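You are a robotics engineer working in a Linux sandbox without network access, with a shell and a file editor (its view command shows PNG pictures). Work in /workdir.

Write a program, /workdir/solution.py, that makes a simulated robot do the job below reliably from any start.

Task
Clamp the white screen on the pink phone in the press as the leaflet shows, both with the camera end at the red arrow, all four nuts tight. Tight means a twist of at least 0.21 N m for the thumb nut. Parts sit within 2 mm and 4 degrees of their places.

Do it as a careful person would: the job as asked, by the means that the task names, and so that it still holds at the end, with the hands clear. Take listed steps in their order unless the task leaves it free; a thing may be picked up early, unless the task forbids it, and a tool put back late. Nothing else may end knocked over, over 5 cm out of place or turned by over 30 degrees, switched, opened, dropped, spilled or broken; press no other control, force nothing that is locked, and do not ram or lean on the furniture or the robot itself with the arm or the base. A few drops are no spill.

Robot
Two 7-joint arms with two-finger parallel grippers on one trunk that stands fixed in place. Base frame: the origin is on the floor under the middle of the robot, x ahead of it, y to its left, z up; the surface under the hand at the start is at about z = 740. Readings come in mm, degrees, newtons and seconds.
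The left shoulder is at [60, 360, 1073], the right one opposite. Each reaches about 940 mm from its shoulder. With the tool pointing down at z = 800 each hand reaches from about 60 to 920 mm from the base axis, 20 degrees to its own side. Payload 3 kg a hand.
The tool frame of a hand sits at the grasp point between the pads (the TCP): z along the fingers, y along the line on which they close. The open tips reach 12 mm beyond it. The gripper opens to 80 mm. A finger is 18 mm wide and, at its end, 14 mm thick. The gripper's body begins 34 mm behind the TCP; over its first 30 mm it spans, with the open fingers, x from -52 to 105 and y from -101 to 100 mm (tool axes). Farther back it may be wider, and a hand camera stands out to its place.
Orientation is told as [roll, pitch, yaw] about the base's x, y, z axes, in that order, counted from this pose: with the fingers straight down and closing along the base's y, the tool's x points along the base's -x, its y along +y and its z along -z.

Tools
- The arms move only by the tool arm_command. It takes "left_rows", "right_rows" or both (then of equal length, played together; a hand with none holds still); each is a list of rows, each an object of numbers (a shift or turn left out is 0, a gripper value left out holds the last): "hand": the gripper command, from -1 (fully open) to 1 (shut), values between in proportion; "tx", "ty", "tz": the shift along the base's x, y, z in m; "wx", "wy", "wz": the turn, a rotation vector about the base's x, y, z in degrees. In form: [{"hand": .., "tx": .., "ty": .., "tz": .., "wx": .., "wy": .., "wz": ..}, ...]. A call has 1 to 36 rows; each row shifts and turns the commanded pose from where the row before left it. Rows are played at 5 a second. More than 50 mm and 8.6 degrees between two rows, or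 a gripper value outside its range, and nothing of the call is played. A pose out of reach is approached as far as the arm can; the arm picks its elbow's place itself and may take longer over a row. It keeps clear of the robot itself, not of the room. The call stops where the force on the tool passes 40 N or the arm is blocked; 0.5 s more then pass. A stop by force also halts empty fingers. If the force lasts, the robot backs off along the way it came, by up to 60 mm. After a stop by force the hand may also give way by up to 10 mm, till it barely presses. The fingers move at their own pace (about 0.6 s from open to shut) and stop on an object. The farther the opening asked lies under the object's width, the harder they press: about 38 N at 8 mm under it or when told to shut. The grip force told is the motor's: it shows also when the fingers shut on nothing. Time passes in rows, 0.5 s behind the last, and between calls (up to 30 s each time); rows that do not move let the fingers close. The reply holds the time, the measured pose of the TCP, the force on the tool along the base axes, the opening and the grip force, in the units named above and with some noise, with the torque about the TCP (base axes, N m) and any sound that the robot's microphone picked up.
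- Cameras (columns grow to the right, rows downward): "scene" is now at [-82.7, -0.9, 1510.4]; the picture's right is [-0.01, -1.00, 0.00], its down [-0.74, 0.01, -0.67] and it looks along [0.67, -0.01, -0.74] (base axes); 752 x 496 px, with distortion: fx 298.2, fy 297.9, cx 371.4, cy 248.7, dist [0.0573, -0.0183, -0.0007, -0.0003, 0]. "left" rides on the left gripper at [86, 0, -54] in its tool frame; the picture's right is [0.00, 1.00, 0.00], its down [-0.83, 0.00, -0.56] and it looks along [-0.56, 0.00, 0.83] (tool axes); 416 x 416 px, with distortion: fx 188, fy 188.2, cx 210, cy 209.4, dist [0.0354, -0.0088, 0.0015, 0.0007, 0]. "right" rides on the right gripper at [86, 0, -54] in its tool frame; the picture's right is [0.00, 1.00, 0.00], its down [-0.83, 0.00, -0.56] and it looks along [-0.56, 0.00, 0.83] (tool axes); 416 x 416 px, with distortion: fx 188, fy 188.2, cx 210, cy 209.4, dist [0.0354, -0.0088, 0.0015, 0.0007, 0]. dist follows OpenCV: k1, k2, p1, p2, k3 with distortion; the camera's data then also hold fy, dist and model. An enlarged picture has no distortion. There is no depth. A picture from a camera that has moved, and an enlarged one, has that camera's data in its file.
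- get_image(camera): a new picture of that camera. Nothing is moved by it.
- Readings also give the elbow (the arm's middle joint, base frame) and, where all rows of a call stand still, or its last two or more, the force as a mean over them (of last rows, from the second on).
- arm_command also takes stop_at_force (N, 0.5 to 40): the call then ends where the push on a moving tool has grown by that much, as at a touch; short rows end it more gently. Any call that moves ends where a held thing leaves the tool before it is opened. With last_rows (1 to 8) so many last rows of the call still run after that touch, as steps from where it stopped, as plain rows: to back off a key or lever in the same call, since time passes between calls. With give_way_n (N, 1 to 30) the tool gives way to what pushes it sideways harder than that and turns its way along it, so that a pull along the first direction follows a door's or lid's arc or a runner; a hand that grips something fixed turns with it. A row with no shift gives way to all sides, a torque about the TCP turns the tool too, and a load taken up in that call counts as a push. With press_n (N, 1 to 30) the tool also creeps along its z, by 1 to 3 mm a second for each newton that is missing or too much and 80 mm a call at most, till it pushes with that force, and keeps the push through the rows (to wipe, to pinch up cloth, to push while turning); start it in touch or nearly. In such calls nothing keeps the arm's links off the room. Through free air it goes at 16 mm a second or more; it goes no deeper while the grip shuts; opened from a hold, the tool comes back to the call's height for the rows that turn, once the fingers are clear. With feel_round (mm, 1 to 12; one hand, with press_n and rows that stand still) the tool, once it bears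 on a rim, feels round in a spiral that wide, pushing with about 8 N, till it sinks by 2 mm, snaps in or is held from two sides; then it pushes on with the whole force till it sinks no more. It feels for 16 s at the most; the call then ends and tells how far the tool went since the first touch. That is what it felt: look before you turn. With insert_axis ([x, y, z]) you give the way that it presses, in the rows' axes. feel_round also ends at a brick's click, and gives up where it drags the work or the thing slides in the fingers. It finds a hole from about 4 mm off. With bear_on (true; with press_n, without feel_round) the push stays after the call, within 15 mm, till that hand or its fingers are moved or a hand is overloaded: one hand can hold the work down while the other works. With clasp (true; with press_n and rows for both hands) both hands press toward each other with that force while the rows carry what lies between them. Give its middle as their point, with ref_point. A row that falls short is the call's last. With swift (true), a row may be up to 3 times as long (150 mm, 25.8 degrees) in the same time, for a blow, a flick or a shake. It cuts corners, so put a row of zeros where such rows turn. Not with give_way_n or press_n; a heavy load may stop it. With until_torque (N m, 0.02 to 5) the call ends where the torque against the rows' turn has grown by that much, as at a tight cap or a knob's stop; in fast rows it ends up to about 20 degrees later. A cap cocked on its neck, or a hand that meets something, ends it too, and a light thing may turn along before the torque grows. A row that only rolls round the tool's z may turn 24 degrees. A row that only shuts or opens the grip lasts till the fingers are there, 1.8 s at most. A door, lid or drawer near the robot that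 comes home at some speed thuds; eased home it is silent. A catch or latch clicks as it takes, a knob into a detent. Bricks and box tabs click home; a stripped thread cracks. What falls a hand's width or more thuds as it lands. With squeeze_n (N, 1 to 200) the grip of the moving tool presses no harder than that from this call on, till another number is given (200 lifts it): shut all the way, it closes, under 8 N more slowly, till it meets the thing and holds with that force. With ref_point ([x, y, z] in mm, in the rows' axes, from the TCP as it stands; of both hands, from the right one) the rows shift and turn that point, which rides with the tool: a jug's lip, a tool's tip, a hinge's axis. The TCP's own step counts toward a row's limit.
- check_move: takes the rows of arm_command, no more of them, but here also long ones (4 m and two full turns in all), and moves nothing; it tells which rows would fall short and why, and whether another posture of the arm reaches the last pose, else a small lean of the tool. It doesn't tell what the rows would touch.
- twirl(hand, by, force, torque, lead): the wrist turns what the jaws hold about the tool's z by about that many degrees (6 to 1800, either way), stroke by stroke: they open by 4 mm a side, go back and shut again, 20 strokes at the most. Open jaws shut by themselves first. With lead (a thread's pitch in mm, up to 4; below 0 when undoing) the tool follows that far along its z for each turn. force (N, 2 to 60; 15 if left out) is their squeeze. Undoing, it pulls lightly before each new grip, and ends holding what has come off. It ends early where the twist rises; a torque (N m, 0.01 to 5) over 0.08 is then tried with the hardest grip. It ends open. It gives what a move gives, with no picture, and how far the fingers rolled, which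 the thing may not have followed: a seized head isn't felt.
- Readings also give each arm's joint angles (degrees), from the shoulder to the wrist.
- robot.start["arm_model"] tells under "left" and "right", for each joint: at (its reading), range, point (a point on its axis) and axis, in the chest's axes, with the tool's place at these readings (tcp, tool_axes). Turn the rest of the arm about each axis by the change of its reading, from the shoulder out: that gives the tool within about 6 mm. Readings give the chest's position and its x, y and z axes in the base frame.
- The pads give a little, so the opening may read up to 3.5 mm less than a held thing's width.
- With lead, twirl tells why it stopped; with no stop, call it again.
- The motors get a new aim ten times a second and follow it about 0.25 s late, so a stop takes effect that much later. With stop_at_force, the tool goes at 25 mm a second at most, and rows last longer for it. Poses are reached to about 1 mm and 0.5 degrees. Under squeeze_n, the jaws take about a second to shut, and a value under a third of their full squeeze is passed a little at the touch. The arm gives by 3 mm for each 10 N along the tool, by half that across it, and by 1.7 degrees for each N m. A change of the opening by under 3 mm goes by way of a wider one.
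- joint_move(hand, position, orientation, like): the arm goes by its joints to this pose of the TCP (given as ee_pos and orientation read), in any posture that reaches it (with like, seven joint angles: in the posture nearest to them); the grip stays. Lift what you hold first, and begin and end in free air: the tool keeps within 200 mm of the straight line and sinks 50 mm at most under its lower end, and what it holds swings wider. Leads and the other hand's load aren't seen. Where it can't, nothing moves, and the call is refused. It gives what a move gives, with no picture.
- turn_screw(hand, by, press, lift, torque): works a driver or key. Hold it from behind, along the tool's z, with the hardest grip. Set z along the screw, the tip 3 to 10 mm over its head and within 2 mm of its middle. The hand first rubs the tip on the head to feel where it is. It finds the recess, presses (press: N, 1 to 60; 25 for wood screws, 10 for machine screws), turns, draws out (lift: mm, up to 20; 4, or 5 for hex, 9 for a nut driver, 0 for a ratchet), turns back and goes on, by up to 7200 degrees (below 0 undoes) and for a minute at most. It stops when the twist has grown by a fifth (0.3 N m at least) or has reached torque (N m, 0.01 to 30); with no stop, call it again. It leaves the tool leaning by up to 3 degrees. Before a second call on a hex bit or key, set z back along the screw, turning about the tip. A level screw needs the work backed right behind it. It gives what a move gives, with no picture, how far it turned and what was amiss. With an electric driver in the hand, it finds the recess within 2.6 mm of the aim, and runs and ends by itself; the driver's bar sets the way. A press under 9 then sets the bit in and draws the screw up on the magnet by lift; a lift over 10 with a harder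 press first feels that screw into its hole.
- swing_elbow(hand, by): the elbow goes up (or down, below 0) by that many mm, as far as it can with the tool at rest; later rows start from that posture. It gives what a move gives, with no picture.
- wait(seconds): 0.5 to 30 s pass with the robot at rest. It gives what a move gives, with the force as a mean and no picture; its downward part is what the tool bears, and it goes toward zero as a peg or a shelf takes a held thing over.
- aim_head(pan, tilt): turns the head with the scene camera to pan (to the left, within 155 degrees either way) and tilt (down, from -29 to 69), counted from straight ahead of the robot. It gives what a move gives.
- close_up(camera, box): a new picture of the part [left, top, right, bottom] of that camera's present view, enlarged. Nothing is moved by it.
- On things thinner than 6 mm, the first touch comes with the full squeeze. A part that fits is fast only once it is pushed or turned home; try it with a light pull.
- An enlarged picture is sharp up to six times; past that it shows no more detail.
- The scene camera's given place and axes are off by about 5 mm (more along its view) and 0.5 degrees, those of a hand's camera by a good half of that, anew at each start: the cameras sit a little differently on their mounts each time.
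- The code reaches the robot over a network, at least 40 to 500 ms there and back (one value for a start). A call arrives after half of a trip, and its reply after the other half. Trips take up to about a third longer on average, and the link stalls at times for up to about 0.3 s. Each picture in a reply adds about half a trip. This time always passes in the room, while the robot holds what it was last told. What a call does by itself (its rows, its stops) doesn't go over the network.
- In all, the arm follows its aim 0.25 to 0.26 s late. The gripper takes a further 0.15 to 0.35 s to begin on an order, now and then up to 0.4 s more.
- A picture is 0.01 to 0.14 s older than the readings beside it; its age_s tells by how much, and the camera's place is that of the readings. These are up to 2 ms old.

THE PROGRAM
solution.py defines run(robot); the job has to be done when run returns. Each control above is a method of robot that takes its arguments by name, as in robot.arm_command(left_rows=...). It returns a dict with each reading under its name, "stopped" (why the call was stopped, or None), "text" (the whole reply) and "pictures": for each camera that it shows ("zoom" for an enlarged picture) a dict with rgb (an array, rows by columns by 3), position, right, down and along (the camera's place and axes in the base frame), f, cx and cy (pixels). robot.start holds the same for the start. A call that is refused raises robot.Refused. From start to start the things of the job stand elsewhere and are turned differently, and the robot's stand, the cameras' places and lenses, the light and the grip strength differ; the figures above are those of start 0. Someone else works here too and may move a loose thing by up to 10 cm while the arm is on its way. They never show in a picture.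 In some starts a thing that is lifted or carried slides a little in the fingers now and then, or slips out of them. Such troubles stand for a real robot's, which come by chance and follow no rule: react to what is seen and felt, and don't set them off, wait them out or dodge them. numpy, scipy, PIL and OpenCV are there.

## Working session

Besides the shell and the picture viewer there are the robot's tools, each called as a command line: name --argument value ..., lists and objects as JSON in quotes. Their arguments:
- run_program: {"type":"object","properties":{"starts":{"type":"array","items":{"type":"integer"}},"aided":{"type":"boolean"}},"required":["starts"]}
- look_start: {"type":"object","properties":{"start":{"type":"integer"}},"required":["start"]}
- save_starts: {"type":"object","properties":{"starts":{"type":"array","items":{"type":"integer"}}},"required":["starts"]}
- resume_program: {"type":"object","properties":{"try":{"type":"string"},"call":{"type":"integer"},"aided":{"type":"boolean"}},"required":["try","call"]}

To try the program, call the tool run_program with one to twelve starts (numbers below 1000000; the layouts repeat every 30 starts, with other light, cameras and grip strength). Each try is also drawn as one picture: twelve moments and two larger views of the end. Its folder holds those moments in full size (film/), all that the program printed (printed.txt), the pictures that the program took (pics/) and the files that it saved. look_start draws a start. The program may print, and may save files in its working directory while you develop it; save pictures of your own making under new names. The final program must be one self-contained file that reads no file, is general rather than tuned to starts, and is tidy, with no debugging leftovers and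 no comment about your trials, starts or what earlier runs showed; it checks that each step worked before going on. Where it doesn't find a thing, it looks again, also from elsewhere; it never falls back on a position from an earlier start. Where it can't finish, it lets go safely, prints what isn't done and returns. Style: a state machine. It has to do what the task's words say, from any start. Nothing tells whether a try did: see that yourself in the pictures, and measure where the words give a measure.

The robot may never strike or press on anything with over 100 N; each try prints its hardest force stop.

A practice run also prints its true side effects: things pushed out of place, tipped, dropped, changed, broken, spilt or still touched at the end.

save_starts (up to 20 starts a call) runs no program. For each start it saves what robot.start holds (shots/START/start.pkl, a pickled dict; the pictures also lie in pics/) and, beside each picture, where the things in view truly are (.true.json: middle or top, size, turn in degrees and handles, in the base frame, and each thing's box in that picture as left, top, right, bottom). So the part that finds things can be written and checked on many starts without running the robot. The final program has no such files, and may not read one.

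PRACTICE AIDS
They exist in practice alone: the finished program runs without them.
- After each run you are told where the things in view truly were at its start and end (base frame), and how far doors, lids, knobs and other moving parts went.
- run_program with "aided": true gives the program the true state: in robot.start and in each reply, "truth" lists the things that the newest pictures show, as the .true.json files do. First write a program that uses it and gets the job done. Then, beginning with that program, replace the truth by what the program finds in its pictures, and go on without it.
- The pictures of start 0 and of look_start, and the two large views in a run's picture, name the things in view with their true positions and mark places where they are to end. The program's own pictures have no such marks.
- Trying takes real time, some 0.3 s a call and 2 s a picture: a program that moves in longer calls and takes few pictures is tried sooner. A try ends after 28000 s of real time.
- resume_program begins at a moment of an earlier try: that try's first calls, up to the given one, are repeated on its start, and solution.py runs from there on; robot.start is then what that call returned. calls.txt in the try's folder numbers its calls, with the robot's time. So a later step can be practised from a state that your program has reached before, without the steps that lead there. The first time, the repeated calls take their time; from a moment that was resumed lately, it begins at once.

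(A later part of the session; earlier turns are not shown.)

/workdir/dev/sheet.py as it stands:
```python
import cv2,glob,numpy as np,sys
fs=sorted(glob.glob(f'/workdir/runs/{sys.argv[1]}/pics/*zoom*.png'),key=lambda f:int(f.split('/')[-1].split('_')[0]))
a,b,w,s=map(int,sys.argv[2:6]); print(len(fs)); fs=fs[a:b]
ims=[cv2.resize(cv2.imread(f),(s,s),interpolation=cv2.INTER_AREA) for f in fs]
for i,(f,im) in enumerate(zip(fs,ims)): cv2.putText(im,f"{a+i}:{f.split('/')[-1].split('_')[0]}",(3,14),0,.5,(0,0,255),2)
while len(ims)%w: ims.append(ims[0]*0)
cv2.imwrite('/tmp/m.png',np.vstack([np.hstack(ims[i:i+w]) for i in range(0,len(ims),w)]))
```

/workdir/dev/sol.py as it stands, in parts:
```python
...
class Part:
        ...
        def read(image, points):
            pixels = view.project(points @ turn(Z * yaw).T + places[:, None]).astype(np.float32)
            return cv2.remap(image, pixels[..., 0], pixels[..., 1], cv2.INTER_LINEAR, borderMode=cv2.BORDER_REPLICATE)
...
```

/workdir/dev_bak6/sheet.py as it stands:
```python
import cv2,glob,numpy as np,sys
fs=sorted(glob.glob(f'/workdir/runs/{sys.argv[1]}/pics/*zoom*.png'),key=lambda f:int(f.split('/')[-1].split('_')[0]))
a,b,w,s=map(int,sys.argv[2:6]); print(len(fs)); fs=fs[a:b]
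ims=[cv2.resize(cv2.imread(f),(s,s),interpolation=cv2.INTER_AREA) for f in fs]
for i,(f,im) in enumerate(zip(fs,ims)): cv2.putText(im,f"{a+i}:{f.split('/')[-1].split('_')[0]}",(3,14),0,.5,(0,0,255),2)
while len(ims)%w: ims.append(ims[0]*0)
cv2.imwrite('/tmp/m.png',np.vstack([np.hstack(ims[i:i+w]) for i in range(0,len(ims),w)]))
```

run_program --starts '[58,113,55,30,31,32]'

```text
start 58: the program ran to its end; ended at 1375 s after 680 calls; force stops 0; side effects: none; picture: runs/043_start58/film.png
truly, at the start (base frame, mm): corner stop middle [725.0, -15.0, 755.0], turned 112.0 degrees; corner stop middle [428.0, -50.0, 755.0], turned 114.0 degrees; corner stop middle [479.0, -136.0, 755.0], turned 34.0 degrees; corner stop middle [401.0, 0.0, 755.0], turned 56.0 degrees; black rubber pad middle [424.0, 147.0, 757.0], turned -89.0 degrees; pink phone body middle [524.0, 148.0, 759.0], turned -89.0 degrees; white phone screen middle [624.0, 150.0, 756.0], turned -89.0 degrees; red rubber pad middle [463.0, -284.0, 757.0], turned -93.0 degrees; pressure plate middle [558.0, -290.0, 760.0], turned -93.0 degrees; clamp bar middle [632.0, -295.0, 760.0], turned -93.0 degrees; clamp bar middle [687.0, -298.0, 760.0], turned -93.0 degrees; thumb nut middle [500.0, 36.0, 747.0], turned -97.0 degrees; thumb nut middle [506.0, -13.0, 747.0], turned 164.0 degrees; thumb nut middle [504.0, -67.0, 747.0], turned -75.0 degrees; thumb nut middle [425.0, -105.0, 747.0], turned -87.0 degrees; press parts board middle [563.0, -290.0, 747.0], turned -93.0 degrees
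truly, at the end (base frame, mm): corner stop middle [645.0, -5.0, 764.0], turned -1.0 degrees; corner stop middle [582.0, -134.0, 764.0], turned 180.0 degrees; corner stop middle [583.0, -5.0, 764.0], turned 90.0 degrees; corner stop middle [644.0, -134.0, 764.0], turned -91.0 degrees; black rubber pad middle [614.0, -70.0, 756.0], turned -90.0 degrees; pink phone body middle [614.0, -69.0, 763.0], turned -90.0 degrees; white phone screen middle [613.0, -70.0, 768.0], turned -91.0 degrees; red rubber pad middle [613.0, -70.0, 772.0], turned -90.0 degrees; pressure plate middle [613.0, -69.0, 779.0], turned 90.0 degrees; clamp bar middle [613.0, -39.0, 790.0], turned 0.0 degrees; clamp bar middle [612.0, -100.0, 790.0], turned 0.0 degrees; thumb nut middle [661.0, -100.0, 802.0], turned 139.0 degrees; thumb nut middle [661.0, -40.0, 802.0], turned -160.0 degrees; thumb nut middle [565.0, -99.0, 802.0], turned -95.0 degrees; thumb nut middle [565.0, -39.0, 802.0], turned -180.0 degrees; orange staff t-shirt middle [637.0, -537.0, 765.0]
The screen is clamped; the nuts have stood twists of 0.36, 0.46, 0.46, 0.34 N m.

start 113: the program ran to its end; ended at 1265 s after 627 calls; force stops 0; side effects: none; picture: runs/043_start113/film.png
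truly, at the start (base frame, mm): corner stop middle [392.0, 107.0, 755.0], turned -175.0 degrees; corner stop middle [390.0, 39.0, 755.0], turned -10.0 degrees; corner stop middle [517.0, -223.0, 755.0], turned -90.0 degrees; corner stop middle [488.0, 52.0, 755.0], turned 99.0 degrees; black rubber pad middle [444.0, 298.0, 757.0], turned -90.0 degrees; pink phone body middle [544.0, 298.0, 759.0], turned -90.0 degrees; white phone screen middle [644.0, 298.0, 756.0], turned -90.0 degrees; red rubber pad middle [440.0, -125.0, 757.0], turned -90.0 degrees; pressure plate middle [535.0, -125.0, 760.0], turned -90.0 degrees; clamp bar middle [610.0, -125.0, 760.0], turned -90.0 degrees; clamp bar middle [665.0, -125.0, 760.0], turned -90.0 degrees; thumb nut middle [509.0, 153.0, 747.0], turned -121.0 degrees; thumb nut middle [424.0, 187.0, 747.0], turned -160.0 degrees; thumb nut middle [446.0, 66.0, 747.0], turned 91.0 degrees; thumb nut middle [488.0, -8.0, 747.0], turned 177.0 degrees; phone parts board middle [544.0, 298.0, 747.0], turned -90.0 degrees
truly, at the end (base frame, mm): corner stop middle [583.0, 144.0, 764.0], turned 89.0 degrees; corner stop middle [645.0, 144.0, 764.0], turned 0.0 degrees; corner stop middle [645.0, 16.0, 764.0], turned -90.0 degrees; corner stop middle [583.0, 16.0, 764.0], turned 180.0 degrees; black rubber pad middle [613.0, 81.0, 756.0], turned -90.0 degrees; pink phone body middle [614.0, 80.0, 763.0], turned -90.0 degrees; white phone screen middle [614.0, 80.0, 768.0], turned -90.0 degrees; red rubber pad middle [614.0, 80.0, 772.0], turned -90.0 degrees; pressure plate middle [614.0, 80.0, 779.0], turned -90.0 degrees; clamp bar middle [613.0, 50.0, 790.0], turned 0.0 degrees; clamp bar middle [613.0, 110.0, 790.0],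 turned 0.0 degrees; thumb nut middle [566.0, 50.0, 802.0], turned -132.0 degrees; thumb nut middle [662.0, 110.0, 802.0], turned -94.0 degrees; thumb nut middle [662.0, 50.0, 802.0], turned 86.0 degrees; thumb nut middle [566.0, 110.0, 802.0], turned -95.0 degrees; orange staff t-shirt middle [637.0, -387.0, 765.0]
The screen is clamped; the nuts have stood twists of 0.39, 0.34, 0.43, 0.39 N m.

start 55: the program ran to its end; ended at 1503 s after 721 calls; force stops 0; side effects: none; picture: runs/043_start55/film.png
truly, at the start (base frame, mm): corner stop middle [463.0, -73.0, 755.0], turned 91.0 degrees; corner stop middle [482.0, 79.0, 755.0], turned -119.0 degrees; corner stop middle [530.0, -41.0, 755.0], turned 180.0 degrees; corner stop middle [547.0, -84.0, 755.0], turned 146.0 degrees; black rubber pad middle [540.0, 185.0, 757.0], turned -90.0 degrees; pink phone body middle [640.0, 185.0, 759.0], turned -90.0 degrees; white phone screen middle [740.0, 185.0, 756.0], turned -90.0 degrees; red rubber pad middle [518.0, -228.0, 757.0], turned -92.0 degrees; pressure plate middle [613.0, -232.0, 760.0], turned -92.0 degrees; clamp bar middle [688.0, -234.0, 760.0], turned -92.0 degrees; clamp bar middle [743.0, -236.0, 760.0], turned -92.0 degrees; thumb nut middle [548.0, 34.0, 747.0], turned -88.0 degrees; thumb nut middle [612.0, 40.0, 747.0], turned 0.0 degrees; thumb nut middle [594.0, -8.0, 747.0], turned -84.0 degrees; thumb nut middle [487.0, -33.0, 747.0], turned 179.0 degrees; phone parts board middle [640.0, 185.0, 747.0], turned -90.0 degrees
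truly, at the end (base frame, mm): corner stop middle [683.0, 44.0, 764.0], turned 90.0 degrees; corner stop middle [746.0, 44.0, 764.0], turned 0.0 degrees; corner stop middle [746.0, -85.0, 764.0], turned -90.0 degrees; corner stop middle [683.0, -85.0, 764.0], turned 179.0 degrees; black rubber pad middle [715.0, -20.0, 756.0], turned -90.0 degrees; pink phone body middle [714.0, -21.0, 763.0], turned -90.0 degrees; white phone screen middle [715.0, -21.0, 768.0], turned -90.0 degrees; red rubber pad middle [715.0, -21.0, 772.0], turned -90.0 degrees; pressure plate middle [715.0, -20.0, 779.0], turned -90.0 degrees; clamp bar middle [715.0, -51.0, 790.0], turned 179.0 degrees; clamp bar middle [714.0, 10.0, 790.0], turned 0.0 degrees; thumb nut middle [666.0, 10.0, 802.0], turned 131.0 degrees; thumb nut middle [762.0, 9.0, 802.0], turned 45.0 degrees; thumb nut middle [666.0, -50.0, 802.0], turned -129.0 degrees; thumb nut middle [762.0, -51.0, 802.0], turned -66.0 degrees; orange staff t-shirt middle [737.0, -487.0, 765.0]
Setback in APPROACH: the corner stop is not where it was
Setback in CARRY: the right hand did not get where it was sent (stopped in row 10 (right hand): the held thing left the tool; the commanded pose is now the measured one)
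Setback in GRASP: the right hand was stopped on its way up (stopped in row 12 (right hand): the held thing left the tool; the commanded pose is now the measured one)
Setback in APPROACH: the thumb nut is not where it was
The screen is clamped; the nuts have stood twists of 0.36, 0.43, 0.38, 0.33 N m.

start 30: the program ran to its end; ended at 1211 s after 601 calls; force stops 0; side effects: none; picture: runs/043_start30/film.png
truly, at the start (base frame, mm): corner stop middle [532.0, 54.0, 755.0], turned 84.0 degrees; corner stop middle [551.0, -94.0, 755.0], turned -130.0 degrees; corner stop middle [461.0, 97.0, 755.0], turned 145.0 degrees; corner stop middle [512.0, 1.0, 755.0], turned 175.0 degrees; black rubber pad middle [540.0, 185.0, 757.0], turned -90.0 degrees; pink phone body middle [640.0, 185.0, 759.0], turned -90.0 degrees; white phone screen middle [740.0, 185.0, 756.0], turned -90.0 degrees; red rubber pad middle [559.0, -220.0, 757.0], turned -91.0 degrees; pressure plate middle [654.0, -221.0, 760.0], turned -91.0 degrees; clamp bar middle [729.0, -222.0, 760.0], turned -91.0 degrees; clamp bar middle [784.0, -222.0, 760.0], turned -91.0 degrees; thumb nut middle [603.0, 73.0, 747.0], turned 0.0 degrees; thumb nut middle [561.0, -33.0, 747.0], turned 164.0 degrees; thumb nut middle [482.0, -101.0, 747.0], turned 77.0 degrees; thumb nut middle [604.0, -89.0, 747.0], turned -59.0 degrees; phone parts board middle [640.0, 185.0, 747.0], turned -90.0 degrees
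truly, at the end (base frame, mm): corner stop middle [745.0, 44.0, 764.0], turned 0.0 degrees; corner stop middle [745.0, -85.0, 764.0], turned -90.0 degrees; corner stop middle [683.0, 44.0, 764.0], turned 90.0 degrees; corner stop middle [683.0, -85.0, 764.0], turned -180.0 degrees; black rubber pad middle [713.0, -20.0, 756.0], turned -90.0 degrees; pink phone body middle [714.0, -20.0, 763.0], turned -90.0 degrees; white phone screen middle [714.0, -21.0, 768.0], turned -90.0 degrees; red rubber pad middle [713.0, -21.0, 772.0], turned -90.0 degrees; pressure plate middle [713.0, -20.0, 779.0], turned -90.0 degrees; clamp bar middle [713.0, 10.0, 790.0], turned -180.0 degrees; clamp bar middle [713.0, -50.0, 790.0], turned -180.0 degrees; thumb nut middle [762.0, -50.0, 802.0], turned -4.0 degrees; thumb nut middle [666.0, -51.0, 802.0], turned 83.0 degrees; thumb nut middle [666.0, 9.0, 802.0], turned -4.0 degrees; thumb nut middle [762.0, 10.0, 802.0], turned -97.0 degrees; orange staff t-shirt middle [737.0, -487.0, 765.0]
The screen is clamped; the nuts have stood twists of 0.34, 0.45, 0.46, 0.58 N m.

start 31: the program ran to its end; ended at 1755 s after 853 calls; force stops 0; side effects: none; picture: runs/043_start31/film.png
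truly, at the start (base frame, mm): corner stop middle [506.0, -85.0, 755.0], turned 66.0 degrees; corner stop middle [435.0, 44.0, 755.0], turned -43.0 degrees; corner stop middle [401.0, -63.0, 755.0], turned 80.0 degrees; corner stop middle [446.0, -3.0, 755.0], turned 17.0 degrees; black rubber pad middle [459.0, 239.0, 757.0], turned -89.0 degrees; pink phone body middle [559.0, 240.0, 759.0], turned -89.0 degrees; white phone screen middle [659.0, 241.0, 756.0], turned -89.0 degrees; red rubber pad middle [518.0, -203.0, 757.0], turned -90.0 degrees; pressure plate middle [613.0, -203.0, 760.0], turned -90.0 degrees; clamp bar middle [688.0, -203.0, 760.0], turned -90.0 degrees; clamp bar middle [743.0, -203.0, 760.0], turned -90.0 degrees; thumb nut middle [466.0, 93.0, 747.0], turned -75.0 degrees; thumb nut middle [562.0, 97.0, 747.0], turned -68.0 degrees; thumb nut middle [504.0, -6.0, 747.0], turned -79.0 degrees; thumb nut middle [564.0, 7.0, 747.0], turned -87.0 degrees; phone parts board middle [559.0, 240.0, 747.0], turned -89.0 degrees
truly, at the end (base frame, mm): corner stop middle [632.0, -34.0, 764.0], turned 180.0 degrees; corner stop middle [694.0, -35.0, 764.0], turned -91.0 degrees; corner stop middle [632.0, 94.0, 764.0], turned 90.0 degrees; corner stop middle [695.0, 93.0, 764.0], turned 0.0 degrees; black rubber pad middle [664.0, 30.0, 756.0], turned -90.0 degrees; pink phone body middle [663.0, 29.0, 763.0], turned -90.0 degrees; white phone screen middle [664.0, 30.0, 768.0], turned -90.0 degrees; red rubber pad middle [664.0, 30.0, 772.0], turned -90.0 degrees; pressure plate middle [663.0, 29.0, 779.0], turned -90.0 degrees; clamp bar middle [663.0, 0.0, 790.0], turned 180.0 degrees; clamp bar middle [663.0, 59.0, 790.0], turned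 0.0 degrees; thumb nut middle [616.0, 60.0, 802.0], turned 177.0 degrees; thumb nut middle [711.0, -1.0, 802.0], turned -91.0 degrees; thumb nut middle [615.0, 0.0, 802.0], turned -154.0 degrees; thumb nut middle [712.0, 59.0, 802.0], turned -89.0 degrees; orange staff t-shirt middle [687.0, -437.0, 765.0]
Setback in APPROACH: the corner stop is not where it was
Setback in GRASP: the right hand was stopped on its way up (stopped in row 10 (right hand): the held thing left the tool; the commanded pose is now the measured one)
Setback in GRASP: the right hand was stopped on its way up (stopped in row 13 (right hand): the held thing left the tool; the commanded pose is now the measured one)
The screen is clamped; the nuts have stood twists of 0.28, 0.31, 0.30, 0.24 N m.

start 32: the program ran to its end; ended at 1176 s after 617 calls; force stops 0; side effects: none; picture: runs/043_start32/film.png
truly, at the start (base frame, mm): corner stop middle [477.0, -237.0, 755.0], turned -43.0 degrees; corner stop middle [618.0, -69.0, 755.0], turned 9.0 degrees; corner stop middle [512.0, -25.0, 755.0], turned 34.0 degrees; corner stop middle [479.0, 25.0, 755.0], turned 68.0 degrees; black rubber pad middle [537.0, 199.0, 757.0], turned -90.0 degrees; pink phone body middle [637.0, 198.0, 759.0], turned -90.0 degrees; white phone screen middle [737.0, 198.0, 756.0], turned -90.0 degrees; red rubber pad middle [574.0, -237.0, 757.0], turned -88.0 degrees; pressure plate middle [669.0, -235.0, 760.0], turned -88.0 degrees; clamp bar middle [744.0, -232.0, 760.0], turned -88.0 degrees; clamp bar middle [799.0, -231.0, 760.0], turned -88.0 degrees; thumb nut middle [532.0, 22.0, 747.0], turned -92.0 degrees; thumb nut middle [602.0, 26.0, 747.0], turned -70.0 degrees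; thumb nut middle [504.0, -93.0, 747.0], turned 40.0 degrees; thumb nut middle [572.0, -97.0, 747.0], turned -71.0 degrees; press parts board middle [674.0, -234.0, 747.0], turned -88.0 degrees
truly, at the end (base frame, mm): corner stop middle [745.0, -85.0, 764.0], turned -90.0 degrees; corner stop middle [682.0, 43.0, 764.0], turned 90.0 degrees; corner stop middle [745.0, 43.0, 764.0], turned 0.0 degrees; corner stop middle [682.0, -85.0, 764.0], turned -179.0 degrees; black rubber pad middle [714.0, -20.0, 756.0], turned -90.0 degrees; pink phone body middle [714.0, -21.0, 763.0], turned -90.0 degrees; white phone screen middle [714.0, -21.0, 768.0], turned -90.0 degrees; red rubber pad middle [713.0, -21.0, 772.0], turned 90.0 degrees; pressure plate middle [714.0, -21.0, 779.0], turned 90.0 degrees; clamp bar middle [713.0, -51.0, 790.0], turned -180.0 degrees; clamp bar middle [713.0, 9.0, 790.0], turned -180.0 degrees; thumb nut middle [761.0, 9.0, 802.0], turned 135.0 degrees; thumb nut middle [761.0, -51.0, 802.0], turned -94.0 degrees; thumb nut middle [665.0, 9.0, 802.0], turned -70.0 degrees; thumb nut middle [665.0, -51.0, 802.0], turned -136.0 degrees; orange staff t-shirt middle [737.0, -487.0, 765.0]
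Setback in CHECK_SEAT: the pressure plate does not sit right
The screen is clamped; the nuts have stood twists of 0.36, 0.38, 0.43, 0.34 N m.
```

```bash
cd /workdir; python3 - <<'E'
import glob,re,numpy as np
for f in sorted(glob.glob('runs/0[23]*/printed.txt')):
    T=open(f).read()
    tw=re.findall(r'# twists (\S+)',T)
    if not tw: continue
    tail=T[T.index('== tighten'):]
    free=[float(m[0]) for m in re.findall(r'Tz (\S+) w (3\d\.\d) ',tail)]
    g=[float(m) for m in re.findall(r' w 2[5-8]\.\d (\S+)',tail)]
    print(f[5:-12],'grip',np.median(g),'free Tz %.3f+-%.3f'%(np.mean(free),np.std(free)),' '.join(tw))
E
grep -h "^# twists 0.2" runs/0[23]*/printed.txt | tail -8; n=$(ls runs/043_start31/pics/*zoom.png | wc -l); python3 dev/sheet.py 043_start31 $((n-8)) $n 4 300; tail -150 runs/043_start31/calls.txt | awk '{printf "%s:%s:%s ", $1,$2,substr($4,1,1)}' | cut -c1-2000
```

```text
023_start3 grip 34.0 free Tz -0.000+-0.015 [0.22, [0.19, [0.11, [0.12,
023_start4 grip 23.0 free Tz -0.004+-0.020 [0.21, [0.38, [0.14, [0.17,
025_start10 grip 23.0 free Tz -0.004+-0.053 [0.16, [0.33, [0.12, [0.37, [0.39, [] [0.25, [0.21, [0.32, [0.37, [0.12, [] [0.05, [] [] [] [] [] [] [0.06, [0.19, [0.21, [0.21, [0.19, [0.21, [0.22, [0.38, [] [0.31, [0.24, [0.31, [0.32, [0.36,
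025_start12 grip 21.0 free Tz -0.000+-0.020 [0.29, [0.25, [0.13, [0.18, [0.33, [0.27, [0.26, [0.28, [0.2, [0.26, [0.23, [0.18, [0.27, [0.27, [0.2, [0.3, [0.28, [0.3, [0.23, [0.28, [0.29, [0.32, [0.26, [0.31, [0.33, [0.33, [0.25, [0.33, [0.29, [0.29, [0.28, [0.35, [0.42, [0.39, [0.42, [0.2, [0.33, [0.3, [0.27, [0.36, [0.29, [0.34, [0.08, [0.15, [0.29, [0.25, [0.33, [0.22, [0.28, [0.17, [0.26, [0.25, [0.19, [0.14, [0.21, [0.15, [0.22, [0.18, [0.15, [0.26, [0.19, [0.18, [0.24, [0.19, [0.2, [0.23, [0.13, [0.2, [0.2, [0.22, [0.23, [0.21, [0.26, [0.21, [0.34, [0.32, [0.25, [0.23, [0.25, [0.22, [0.24, [0.22, [0.2, [0.26, [0.23, [0.2, [0.23, [0.2, [0.32, [0.24, [0.18, [0.2, [0.23, [0.31, [0.27, [0.22, [0.29, [0.3, [0.24, [0.24, [0.24, [0.31, [0.3, [0.22, [0.23, [0.25, [0.26, [0.26, [0.36, [0.29, [0.19, [0.33, [0.32, [0.21,
025_start13 grip 32.0 free Tz -0.004+-0.018 [0.19, [0.29, [0.25, [0.35, [0.12, [0.33,
030_start10 grip 23.0 free Tz -0.002+-0.021 0.29 0.25 0.33 0.20 0.23 0.40 0.35 0.29 0.31 0.32 0.29 0.30 0.33 0.29 0.26
030_start11 grip 22.0 free Tz 0.001+-0.016 0.36 0.31 0.26 0.32 0.27 0.36 0.29 0.32 0.29 0.30 0.32 0.27 0.38
031_start14 grip 38.9 free Tz -0.001+-0.019 0.36 0.33 0.36 0.33 0.36 0.38 0.35 0.51
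031_start15 grip 32.0 free Tz -0.002+-0.021 0.36 0.33 0.36 0.03 0.03 0.41 0.40 0.36 0.03 0.02 0.01 0.05 0.03 0.03 0.05 0.02 0.03 0.01
031_start16 grip 42.0 free Tz 0.001+-0.021 0.50 0.38 0.33 0.35 0.51 0.34 0.42 0.35
031_start17 grip 22.0 free Tz 0.002+-0.021 0.32 0.32 0.35 0.35 0.29 0.23 0.34 0.30 0.26 0.26 0.29 0.28 0.27
036_start26 grip 38.0 free Tz 0.003+-0.021 0.38 0.39 0.37 0.45 0.49 0.40 0.34 0.46
# twists 0.27 [0.22, 0.32, 0.17, 0.14, 0.25, 0.26]  
# twists 0.29 [0.13, 0.17, 0.18, 0.12, 0.07, 0.17, 0.13, 0.04, 0.08, -0.01, 0.0, -0.03, -0.06, -0.05, -0.07, -0.07, -0.05, 0.16, 0.27, 0.24, 0.23, 0.35]  
# twists 0.23 [0.23, 0.24, 0.14, 0.26, 0.14, 0.09]  
# twists 0.26 [0.23, 0.08, 0.08, 0.06, 0.12, 0.1, 0.05, -0.03, 0.03, 0.0, -0.03, 0.0, -0.05, -0.12, 0.06, 0.21, 0.2, 0.24, 0.28, 0.24, 0.22]  
# twists 0.26 [0.24, 0.24, 0.18, 0.28, 0.23, 0.16, 0.19]  
# twists 0.29 [0.17, 0.22, 0.18, 0.08, 0.13, 0.12, 0.1, -0.06, 0.1, 0.0, 0.03, 0.0, -0.05, -0.11, -0.18, -0.03, 0.26, 0.25, 0.33, 0.18, 0.25, 0.19]  
# twists 0.28 [0.29, 0.26, 0.2, 0.29, 0.25]  
# twists 0.27 [0.14, 0.17, 0.11, 0.09, 0.2, 0.09, 0.04, 0.04, 0.01, 0.06, -0.12, 0.01, -0.01, -0.08, -0.12, 0.04, 0.25, 0.27, 0.27, 0.21, 0.25, 0.24]  
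135
704:1547.5:a 705:1548.7:a 706:1549.9:a 707:1551.1:a 708:1553.1:a 709:1554.3:a 710:1555.5:a 711:1556.7:a 712:1557.9:a 713:1559.1:a 714:1560.3:a 715:1561.6:a 716:1562.8:a 717:1564.0:a 718:1565.2:a 719:1567.0:a 720:1567.3:c 721:1569.7:a 722:1571.1:a 723:1574.5:a 724:1574.9:c 725:1576.6:a 726:1579.0:a 727:1580.2:a 728:1582.0:a 729:1585.1:a 730:1586.3:a 731:1587.5:a 732:1588.7:a 733:1589.9:a 734:1591.2:a 735:1592.4:a 736:1594.2:a 737:1596.0:a 738:1597.1:a 739:1598.3:a 740:1599.5:a 741:1600.8:a 742:1602.0:a 743:1603.2:a 744:1604.4:a 745:1605.6:a 746:1606.8:a 747:1608.0:a 748:1609.2:a 749:1610.4:a 750:1611.6:a 751:1612.8:a 752:1614.1:a 753:1615.3:a 754:1616.5:a 755:1617.7:a 756:1618.9:a 757:1620.1:a 758:1621.3:a 759:1622.5:a 760:1623.7:a 761:1625.5:a 762:1625.8:c 763:1628.2:a 764:1629.7:a 765:1633.3:a 766:1633.6:c 767:1635.4:a 768:1638.0:a 769:1639.8:a 770:1642.1:a 771:1643.3:a 772:1644.6:a 773:1645.8:a 774:1647.0:a 775:1648.2:a 776:1649.4:a 777:1651.0:a 778:1652.8:a 779:1653.9:a 780:1655.1:a 781:1656.3:a 782:1657.5:a 783:1658.7:a 784:1659.9:a 785:1661.1:a 786:1662.3:a 787:1663.5:a 788:1664.8:a 789:1666.0:a 790:1667.2:a 791:1668.4:a 792:1669.6:a 793:1670.8:a 794:1672.0:a 795:1673.2:a 796:1674.4:a 797:1675.7:a 798:1676.9:a 799:1678.1:a 800:1679.3:a 801:1680.5:a 802:1682.1:a 803:1682.4:c 804:1684.8:a 805:1686.2:a 806:1689.6:a 807:1689.9:c 808:1691.7:a 809:1694.3:a 810:1696.1:a 811:1697.3:a 812:1698.5:a 813:1699.7:a 814:1700.9:a 815:1702.1:a 816:1703.3:a 817:1704.5:a 818:1705.7:a 819:1707.0:a 820:1708.2:a 821:1709.4:a 822:1710.6:a 823:1711.8:a 824:1713.0:a 825:1714.2:a 826:1715.4:a 827:1716.6:a 828:1717.8:a 829:1719.0:a 830:1720.3:a 831:1721.5:a 832:1723.4:a 833:1724.7:a 834:1727.2:a 835:1729.0:a 836:1730.1:a 837:1731.3:a 838:1732.5:a 839:1733.7:a 840:1734.9:a 841:1736.1:a 842:1737.3:a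 843:1738.5:a 844:1739.8:a 845:1741.0:a 846:1742.2:a 847:1743.4:a 848:1744.6:a 849:1746.4:a 850:1746.7:c 851:1749.1:a 852:1753.1:a 853:1754.4:j 
```

View /tmp/m.png

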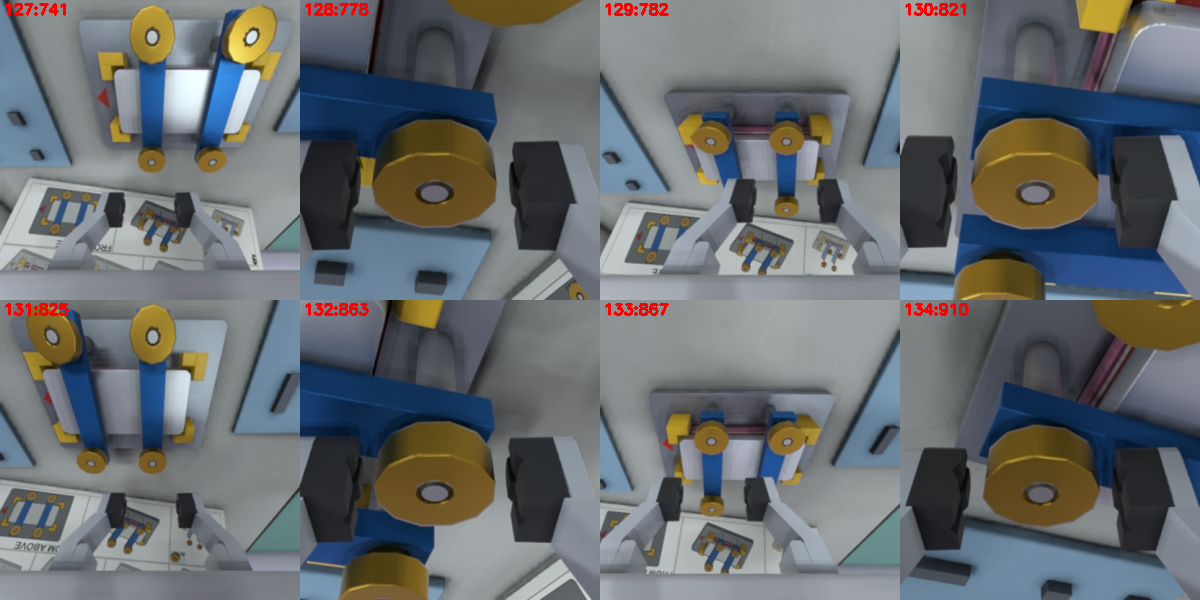

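run_program --starts '[38,39,41,45,33,56]'

```text
start 38: the program ran to its end; ended at 1269 s after 622 calls; force stops 0; side effects: none; picture: runs/044_start38/film.png
truly, at the start (base frame, mm): corner stop middle [594.0, -169.0, 755.0], turned 50.0 degrees; corner stop middle [471.0, -87.0, 755.0], turned 22.0 degrees; corner stop middle [506.0, 17.0, 755.0], turned -87.0 degrees; corner stop middle [528.0, -161.0, 755.0], turned 25.0 degrees; black rubber pad middle [512.0, 145.0, 757.0], turned -93.0 degrees; pink phone body middle [611.0, 139.0, 759.0], turned -93.0 degrees; white phone screen middle [711.0, 133.0, 756.0], turned -93.0 degrees; red rubber pad middle [574.0, -283.0, 757.0], turned -88.0 degrees; pressure plate middle [669.0, -280.0, 760.0], turned -88.0 degrees; clamp bar middle [744.0, -277.0, 760.0], turned -88.0 degrees; clamp bar middle [799.0, -276.0, 760.0], turned -88.0 degrees; thumb nut middle [505.0, -42.0, 747.0], turned -168.0 degrees; thumb nut middle [564.0, -3.0, 747.0], turned 113.0 degrees; thumb nut middle [562.0, -65.0, 747.0], turned -154.0 degrees; thumb nut middle [613.0, -75.0, 747.0], turned -88.0 degrees; press parts board middle [674.0, -280.0, 747.0], turned -88.0 degrees
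truly, at the end (base frame, mm): corner stop middle [683.0, -6.0, 764.0], turned 89.0 degrees; corner stop middle [745.0, -7.0, 764.0], turned 0.0 degrees; corner stop middle [744.0, -135.0, 764.0], turned -91.0 degrees; corner stop middle [681.0, -134.0, 764.0], turned 180.0 degrees; black rubber pad middle [713.0, -70.0, 756.0], turned -91.0 degrees; pink phone body middle [714.0, -70.0, 763.0], turned -91.0 degrees; white phone screen middle [713.0, -71.0, 768.0], turned -90.0 degrees; red rubber pad middle [713.0, -71.0, 772.0], turned -90.0 degrees; pressure plate middle [713.0, -71.0, 779.0], turned -91.0 degrees; clamp bar middle [714.0, -101.0, 790.0], turned 180.0 degrees; clamp bar middle [713.0, -41.0, 790.0], turned 179.0 degrees; thumb nut middle [761.0, -101.0, 802.0], turned 83.0 degrees; thumb nut middle [665.0, -100.0, 802.0], turned -7.0 degrees; thumb nut middle [665.0, -40.0, 802.0], turned 172.0 degrees; thumb nut middle [761.0, -41.0, 802.0], turned -94.0 degrees; orange staff t-shirt middle [737.0, -537.0, 765.0]
Setback in CHECK_SEAT: the pressure plate does not sit right
The screen is clamped; the nuts have stood twists of 0.42, 0.46, 0.35, 0.46 N m.

start 39: the program ran to its end; ended at 1709 s after 799 calls; force stops 0; side effects: none; picture: runs/044_start39/film.png
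truly, at the start (base frame, mm): corner stop middle [413.0, 40.0, 755.0], turned -85.0 degrees; corner stop middle [434.0, -6.0, 755.0], turned -178.0 degrees; corner stop middle [379.0, -109.0, 755.0], turned 15.0 degrees; corner stop middle [385.0, -152.0, 755.0], turned 6.0 degrees; black rubber pad middle [407.0, 181.0, 757.0], turned -90.0 degrees; pink phone body middle [507.0, 180.0, 759.0], turned -90.0 degrees; white phone screen middle [607.0, 180.0, 756.0], turned -90.0 degrees; red rubber pad middle [443.0, -255.0, 757.0], turned -90.0 degrees; pressure plate middle [538.0, -256.0, 760.0], turned -90.0 degrees; clamp bar middle [613.0, -256.0, 760.0], turned -90.0 degrees; clamp bar middle [668.0, -256.0, 760.0], turned -90.0 degrees; thumb nut middle [487.0, -1.0, 747.0], turned -105.0 degrees; thumb nut middle [467.0, 70.0, 747.0], turned 47.0 degrees; thumb nut middle [435.0, -144.0, 747.0], turned 32.0 degrees; thumb nut middle [445.0, -85.0, 747.0], turned -52.0 degrees; phone parts board middle [507.0, 180.0, 747.0], turned -90.0 degrees
truly, at the end (base frame, mm): corner stop middle [645.0, -84.0, 764.0], turned -90.0 degrees; corner stop middle [582.0, -85.0, 764.0], turned -180.0 degrees; corner stop middle [644.0, 44.0, 764.0], turned 0.0 degrees; corner stop middle [582.0, 43.0, 764.0], turned 90.0 degrees; black rubber pad middle [614.0, -20.0, 756.0], turned -90.0 degrees; pink phone body middle [613.0, -21.0, 763.0], turned -89.0 degrees; white phone screen middle [613.0, -20.0, 768.0], turned -90.0 degrees; red rubber pad middle [614.0, -21.0, 772.0], turned -90.0 degrees; pressure plate middle [613.0, -20.0, 779.0], turned -89.0 degrees; clamp bar middle [612.0, 9.0, 790.0], turned -180.0 degrees; clamp bar middle [613.0, -50.0, 790.0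], turned 0.0 degrees; thumb nut middle [565.0, 9.0, 802.0], turned -136.0 degrees; thumb nut middle [661.0, 10.0, 802.0], turned -69.0 degrees; thumb nut middle [661.0, -50.0, 802.0], turned -68.0 degrees; thumb nut middle [565.0, -51.0, 802.0], turned -156.0 degrees; orange staff t-shirt middle [637.0, -487.0, 765.0]
Setback in CHECK_SEAT: the corner stop does not sit right
The corner stop did not go in; it is lifted and measured again.
The screen is clamped; the nuts have stood twists of 0.32, 0.32, 0.32, 0.34 N m.

start 41: the program ran to its end; ended at 1405 s after 752 calls; force stops 0; side effects: none; picture: runs/044_start41/film.png
truly, at the start (base frame, mm): corner stop middle [395.0, -55.0, 755.0], turned -93.0 degrees; corner stop middle [411.0, -134.0, 755.0], turned 95.0 degrees; corner stop middle [481.0, -21.0, 755.0], turned 171.0 degrees; corner stop middle [434.0, -189.0, 755.0], turned 107.0 degrees; black rubber pad middle [420.0, 86.0, 757.0], turned -91.0 degrees; pink phone body middle [520.0, 85.0, 759.0], turned -91.0 degrees; white phone screen middle [620.0, 83.0, 756.0], turned -91.0 degrees; red rubber pad middle [474.0, -331.0, 757.0], turned -88.0 degrees; pressure plate middle [569.0, -328.0, 760.0], turned -88.0 degrees; clamp bar middle [644.0, -325.0, 760.0], turned -88.0 degrees; clamp bar middle [699.0, -324.0, 760.0], turned -88.0 degrees; thumb nut middle [442.0, -63.0, 747.0], turned -1.0 degrees; thumb nut middle [496.0, -73.0, 747.0], turned -134.0 degrees; thumb nut middle [386.0, -221.0, 747.0], turned 95.0 degrees; thumb nut middle [506.0, -210.0, 747.0], turned 149.0 degrees; phone parts board middle [520.0, 85.0, 747.0], turned -91.0 degrees
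truly, at the end (base frame, mm): corner stop middle [645.0, -56.0, 764.0], turned 0.0 degrees; corner stop middle [583.0, -56.0, 764.0], turned 89.0 degrees; corner stop middle [644.0, -185.0, 764.0], turned -91.0 degrees; corner stop middle [582.0, -184.0, 764.0], turned 179.0 degrees; black rubber pad middle [614.0, -120.0, 756.0], turned -90.0 degrees; pink phone body middle [613.0, -121.0, 763.0], turned -90.0 degrees; white phone screen middle [613.0, -120.0, 768.0], turned -90.0 degrees; red rubber pad middle [613.0, -121.0, 772.0], turned -91.0 degrees; pressure plate middle [614.0, -120.0, 779.0], turned -90.0 degrees; clamp bar middle [615.0, -90.0, 790.0], turned 180.0 degrees; clamp bar middle [613.0, -149.0, 790.0], turned 180.0 degrees; thumb nut middle [661.0, -151.0, 802.0], turned -156.0 degrees; thumb nut middle [566.0, -90.0, 802.0], turned -94.0 degrees; thumb nut middle [565.0, -150.0, 802.0], turned -3.0 degrees; thumb nut middle [662.0, -91.0, 802.0], turned 43.0 degrees; press parts board middle [574.0, -328.0, 747.0], turned -88.0 degrees
Setback in APPROACH: the corner stop is not where it was
Setback in CARRY: the clamp bar cannot be made out between the fingers
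The screen is clamped; the nuts have stood twists of 0.42, 0.39, 0.38, 0.36 N m.

start 45: the program ran to its end; ended at 1424 s after 746 calls; force stops 0; side effects: none; picture: runs/044_start45/film.png
truly, at the start (base frame, mm): corner stop middle [509.0, -66.0, 755.0], turned 47.0 degrees; corner stop middle [427.0, 91.0, 755.0], turned 142.0 degrees; corner stop middle [442.0, 239.0, 755.0], turned 173.0 degrees; corner stop middle [553.0, 90.0, 755.0], turned 52.0 degrees; black rubber pad middle [530.0, 226.0, 757.0], turned -92.0 degrees; pink phone body middle [630.0, 222.0, 759.0], turned -92.0 degrees; white phone screen middle [730.0, 217.0, 756.0], turned -92.0 degrees; red rubber pad middle [507.0, -173.0, 757.0], turned -90.0 degrees; pressure plate middle [602.0, -172.0, 760.0], turned -90.0 degrees; clamp bar middle [677.0, -171.0, 760.0], turned -90.0 degrees; clamp bar middle [732.0, -171.0, 760.0], turned -90.0 degrees; thumb nut middle [442.0, 163.0, 747.0], turned 136.0 degrees; thumb nut middle [544.0, -5.0, 747.0], turned -82.0 degrees; thumb nut middle [481.0, 19.0, 747.0], turned 169.0 degrees; thumb nut middle [545.0, 43.0, 747.0], turned -101.0 degrees; press parts board middle [607.0, -172.0, 747.0], turned -90.0 degrees
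truly, at the end (base frame, mm): corner stop middle [633.0, -34.0, 764.0], turned 180.0 degrees; corner stop middle [695.0, -34.0, 764.0], turned -90.0 degrees; corner stop middle [633.0, 94.0, 764.0], turned 90.0 degrees; corner stop middle [695.0, 94.0, 764.0], turned 0.0 degrees; black rubber pad middle [664.0, 30.0, 756.0], turned -90.0 degrees; pink phone body middle [664.0, 30.0, 763.0], turned -90.0 degrees; white phone screen middle [664.0, 30.0, 768.0], turned -90.0 degrees; red rubber pad middle [665.0, 29.0, 772.0], turned -90.0 degrees; pressure plate middle [665.0, 29.0, 779.0], turned -90.0 degrees; clamp bar middle [663.0, 60.0, 790.0], turned -180.0 degrees; clamp bar middle [664.0, 1.0, 790.0], turned 180.0 degrees; thumb nut middle [712.0, 60.0, 802.0], turned 176.0 degrees; thumb nut middle [712.0, 0.0, 802.0], turned -160.0 degrees; thumb nut middle [616.0, 60.0, 802.0], turned 48.0 degrees; thumb nut middle [616.0, 0.0, 802.0], turned -92.0 degrees; orange staff t-shirt middle [687.0, -437.0, 765.0]
The screen is clamped; the nuts have stood twists of 0.28, 0.33, 0.27, 0.31 N m.

start 33: the program ran to its end; ended at 1238 s after 611 calls; force stops 0; side effects: none; picture: runs/044_start33/film.png
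truly, at the start (base frame, mm): corner stop middle [417.0, -52.0, 755.0], turned 21.0 degrees; corner stop middle [771.0, 26.0, 755.0], turned 164.0 degrees; corner stop middle [422.0, -197.0, 755.0], turned -12.0 degrees; corner stop middle [441.0, 111.0, 755.0], turned 175.0 degrees; black rubber pad middle [495.0, 228.0, 757.0], turned -89.0 degrees; pink phone body middle [595.0, 229.0, 759.0], turned -89.0 degrees; white phone screen middle [695.0, 230.0, 756.0], turned -89.0 degrees; red rubber pad middle [524.0, -190.0, 757.0], turned -89.0 degrees; pressure plate middle [619.0, -189.0, 760.0], turned -89.0 degrees; clamp bar middle [694.0, -188.0, 760.0], turned -89.0 degrees; clamp bar middle [749.0, -188.0, 760.0], turned -89.0 degrees; thumb nut middle [517.0, 114.0, 747.0], turned -153.0 degrees; thumb nut middle [536.0, 58.0, 747.0], turned -80.0 degrees; thumb nut middle [503.0, 11.0, 747.0], turned -82.0 degrees; thumb nut middle [531.0, -74.0, 747.0], turned -100.0 degrees; phone parts board middle [595.0, 229.0, 747.0], turned -89.0 degrees
truly, at the end (base frame, mm): corner stop middle [633.0, 94.0, 764.0], turned 90.0 degrees; corner stop middle [695.0, -34.0, 764.0], turned -90.0 degrees; corner stop middle [695.0, 94.0, 764.0], turned -1.0 degrees; corner stop middle [633.0, -34.0, 764.0], turned 180.0 degrees; black rubber pad middle [664.0, 30.0, 756.0], turned -90.0 degrees; pink phone body middle [664.0, 30.0, 763.0], turned -90.0 degrees; white phone screen middle [663.0, 29.0, 768.0], turned -90.0 degrees; red rubber pad middle [664.0, 29.0, 772.0], turned -90.0 degrees; pressure plate middle [664.0, 29.0, 779.0], turned -90.0 degrees; clamp bar middle [665.0, 61.0, 790.0], turned 0.0 degrees; clamp bar middle [664.0, 0.0, 790.0],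 turned -180.0 degrees; thumb nut middle [712.0, 0.0, 802.0], turned 91.0 degrees; thumb nut middle [712.0, 60.0, 802.0], turned -70.0 degrees; thumb nut middle [616.0, 0.0, 802.0], turned -160.0 degrees; thumb nut middle [616.0, 60.0, 802.0], turned 137.0 degrees; orange staff t-shirt middle [687.0, -437.0, 765.0]
The screen is clamped; the nuts have stood twists of 0.38, 0.40, 0.43, 0.43 N m.

start 56: the program ran to its end; ended at 1254 s after 654 calls; force stops 0; side effects: none; picture: runs/044_start56/film.png
truly, at the start (base frame, mm): corner stop middle [384.0, -37.0, 755.0], turned 83.0 degrees; corner stop middle [357.0, 214.0, 755.0], turned 123.0 degrees; corner stop middle [433.0, -111.0, 755.0], turned -179.0 degrees; corner stop middle [509.0, -87.0, 755.0], turned 94.0 degrees; black rubber pad middle [440.0, 185.0, 757.0], turned -90.0 degrees; pink phone body middle [540.0, 185.0, 759.0], turned -90.0 degrees; white phone screen middle [640.0, 185.0, 756.0], turned -90.0 degrees; red rubber pad middle [469.0, -242.0, 757.0], turned -93.0 degrees; pressure plate middle [564.0, -248.0, 760.0], turned -93.0 degrees; clamp bar middle [639.0, -252.0, 760.0], turned -93.0 degrees; clamp bar middle [694.0, -256.0, 760.0], turned -93.0 degrees; thumb nut middle [493.0, 74.0, 747.0], turned -80.0 degrees; thumb nut middle [417.0, 22.0, 747.0], turned -15.0 degrees; thumb nut middle [456.0, -25.0, 747.0], turned -87.0 degrees; thumb nut middle [374.0, -95.0, 747.0], turned 109.0 degrees; phone parts board middle [540.0, 185.0, 747.0], turned -90.0 degrees
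truly, at the end (base frame, mm): corner stop middle [646.0, 44.0, 764.0], turned 0.0 degrees; corner stop middle [583.0, 44.0, 764.0], turned 89.0 degrees; corner stop middle [645.0, -85.0, 764.0], turned -90.0 degrees; corner stop middle [582.0, -84.0, 764.0], turned 180.0 degrees; black rubber pad middle [613.0, -21.0, 756.0], turned -90.0 degrees; pink phone body middle [614.0, -21.0, 763.0], turned -91.0 degrees; white phone screen middle [614.0, -21.0, 768.0], turned -91.0 degrees; red rubber pad middle [615.0, -20.0, 772.0], turned -90.0 degrees; pressure plate middle [614.0, -20.0, 779.0], turned -90.0 degrees; clamp bar middle [614.0, 9.0, 790.0], turned 180.0 degrees; clamp bar middle [614.0, -49.0, 790.0], turned 180.0 degrees; thumb nut middle [566.0, 10.0, 802.0], turned 135.0 degrees; thumb nut middle [662.0, -51.0, 802.0], turned -131.0 degrees; thumb nut middle [662.0, 9.0, 802.0], turned -157.0 degrees; thumb nut middle [566.0, -50.0, 802.0], turned 20.0 degrees; orange staff t-shirt middle [637.0, -487.0, 765.0]
The screen is clamped; the nuts have stood twists of 0.37, 0.34, 0.34, 0.32 N m.
```

```bash
cd /workdir; python3 dev/sheet.py 044_start39 12 62 10 140; cp /tmp/m.png /tmp/m39.png; python3 dev/sheet.py 044_start41 68 98 10 140; cp /tmp/m.png /tmp/m41.png; md5sum solution.py runs/044_start56/solution.py runs/043_start58/solution.py; grep -n -i "trace(\|open(\|pickle\|imwrite\|truth\|start [0-9]\|debug\|TODO" solution.py; sed -n 1,26p solution.py; python3 - <<'E'
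import ast,re
s=open('/workdir/solution.py').read(); t=ast.parse(s)
names=[n.name for n in ast.walk(t) if isinstance(n,(ast.FunctionDef,ast.ClassDef))]+[x.id for n in t.body if isinstance(n,ast.Assign) for x in n.targets if isinstance(x,ast.Name)]
print('unused:',[n for n in set(names) if len(re.findall(r'\b'+n+r'\b',s,re.I))<2 and not n.startswith('__')])
E
```

```text
136
128
fee7d53f60b1d48abd056c30cd89c7f4  solution.py
fee7d53f60b1d48abd056c30cd89c7f4  runs/044_start56/solution.py
fee7d53f60b1d48abd056c30cd89c7f4  runs/043_start58/solution.py
"""Clamp the screen on the phone in the screen press, in the order of the leaflet.

Lengths are in mm, angles in degrees, forces in N; poses are in the robot's base frame
unless a name says otherwise.
"""
import copy
import dataclasses
import enum
import functools
import itertools
import math
from dataclasses import dataclass

import cv2
import numpy as np
from scipy.ndimage import map_coordinates, maximum_filter1d
from scipy.optimize import least_squares, linear_sum_assignment
from scipy.spatial import ConvexHull
from scipy.spatial.transform import Rotation


# --------------------------------------------------------------------------- geometry

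X, Y, Z = np.eye(3)


unused: []
```

View /tmp/m39.png

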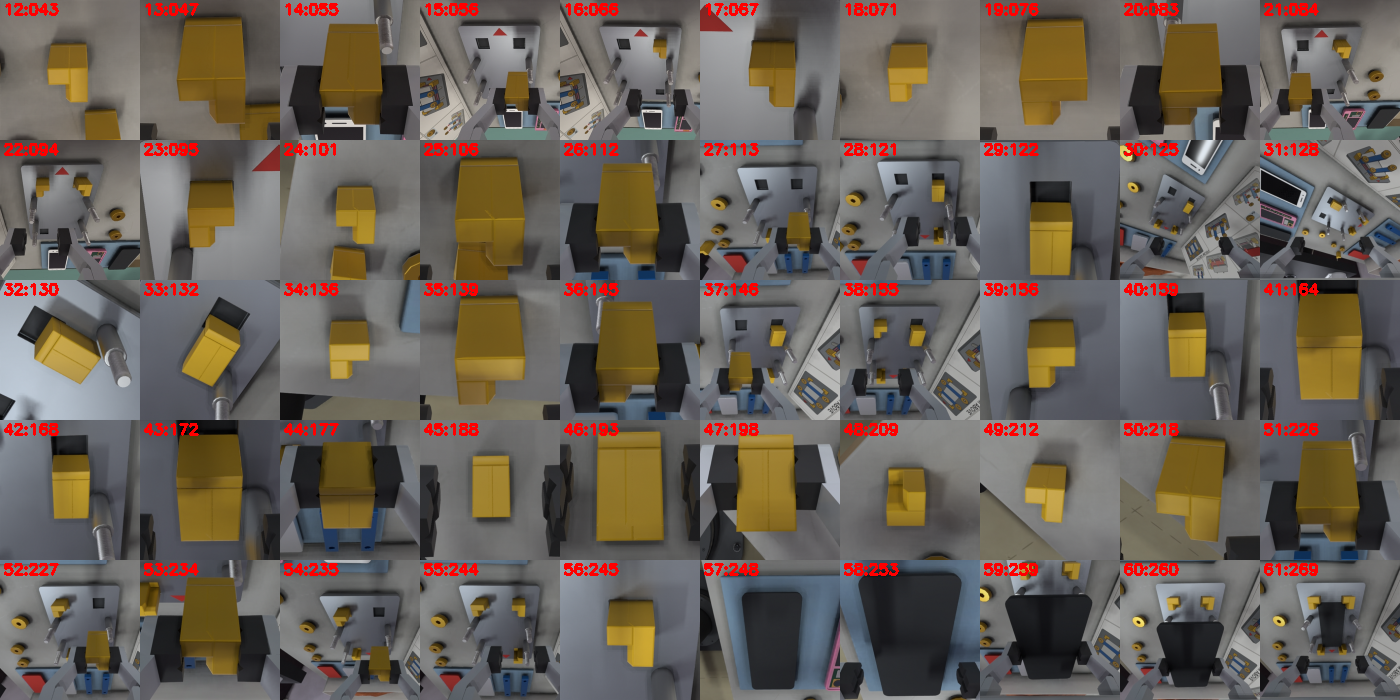

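View /tmp/m41.png

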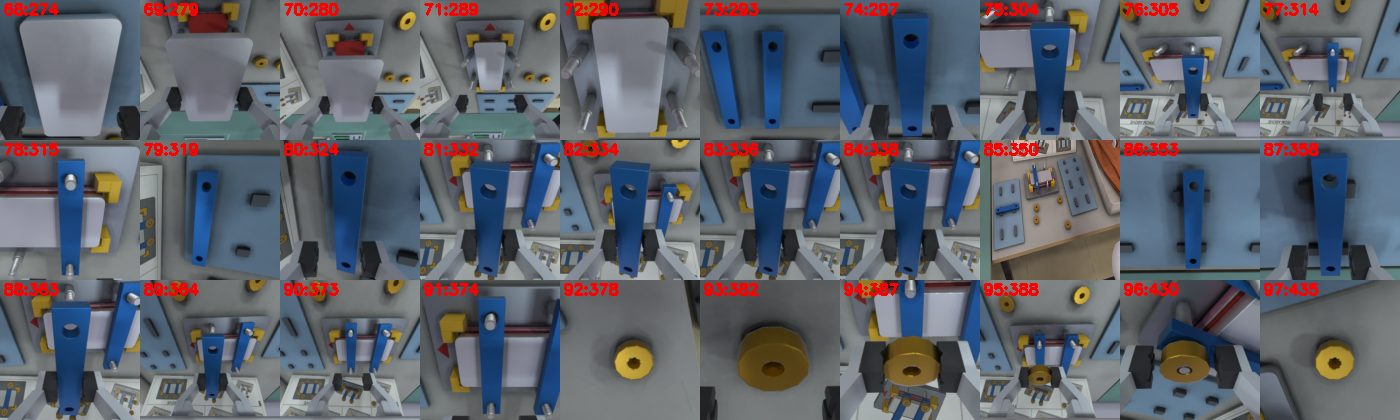

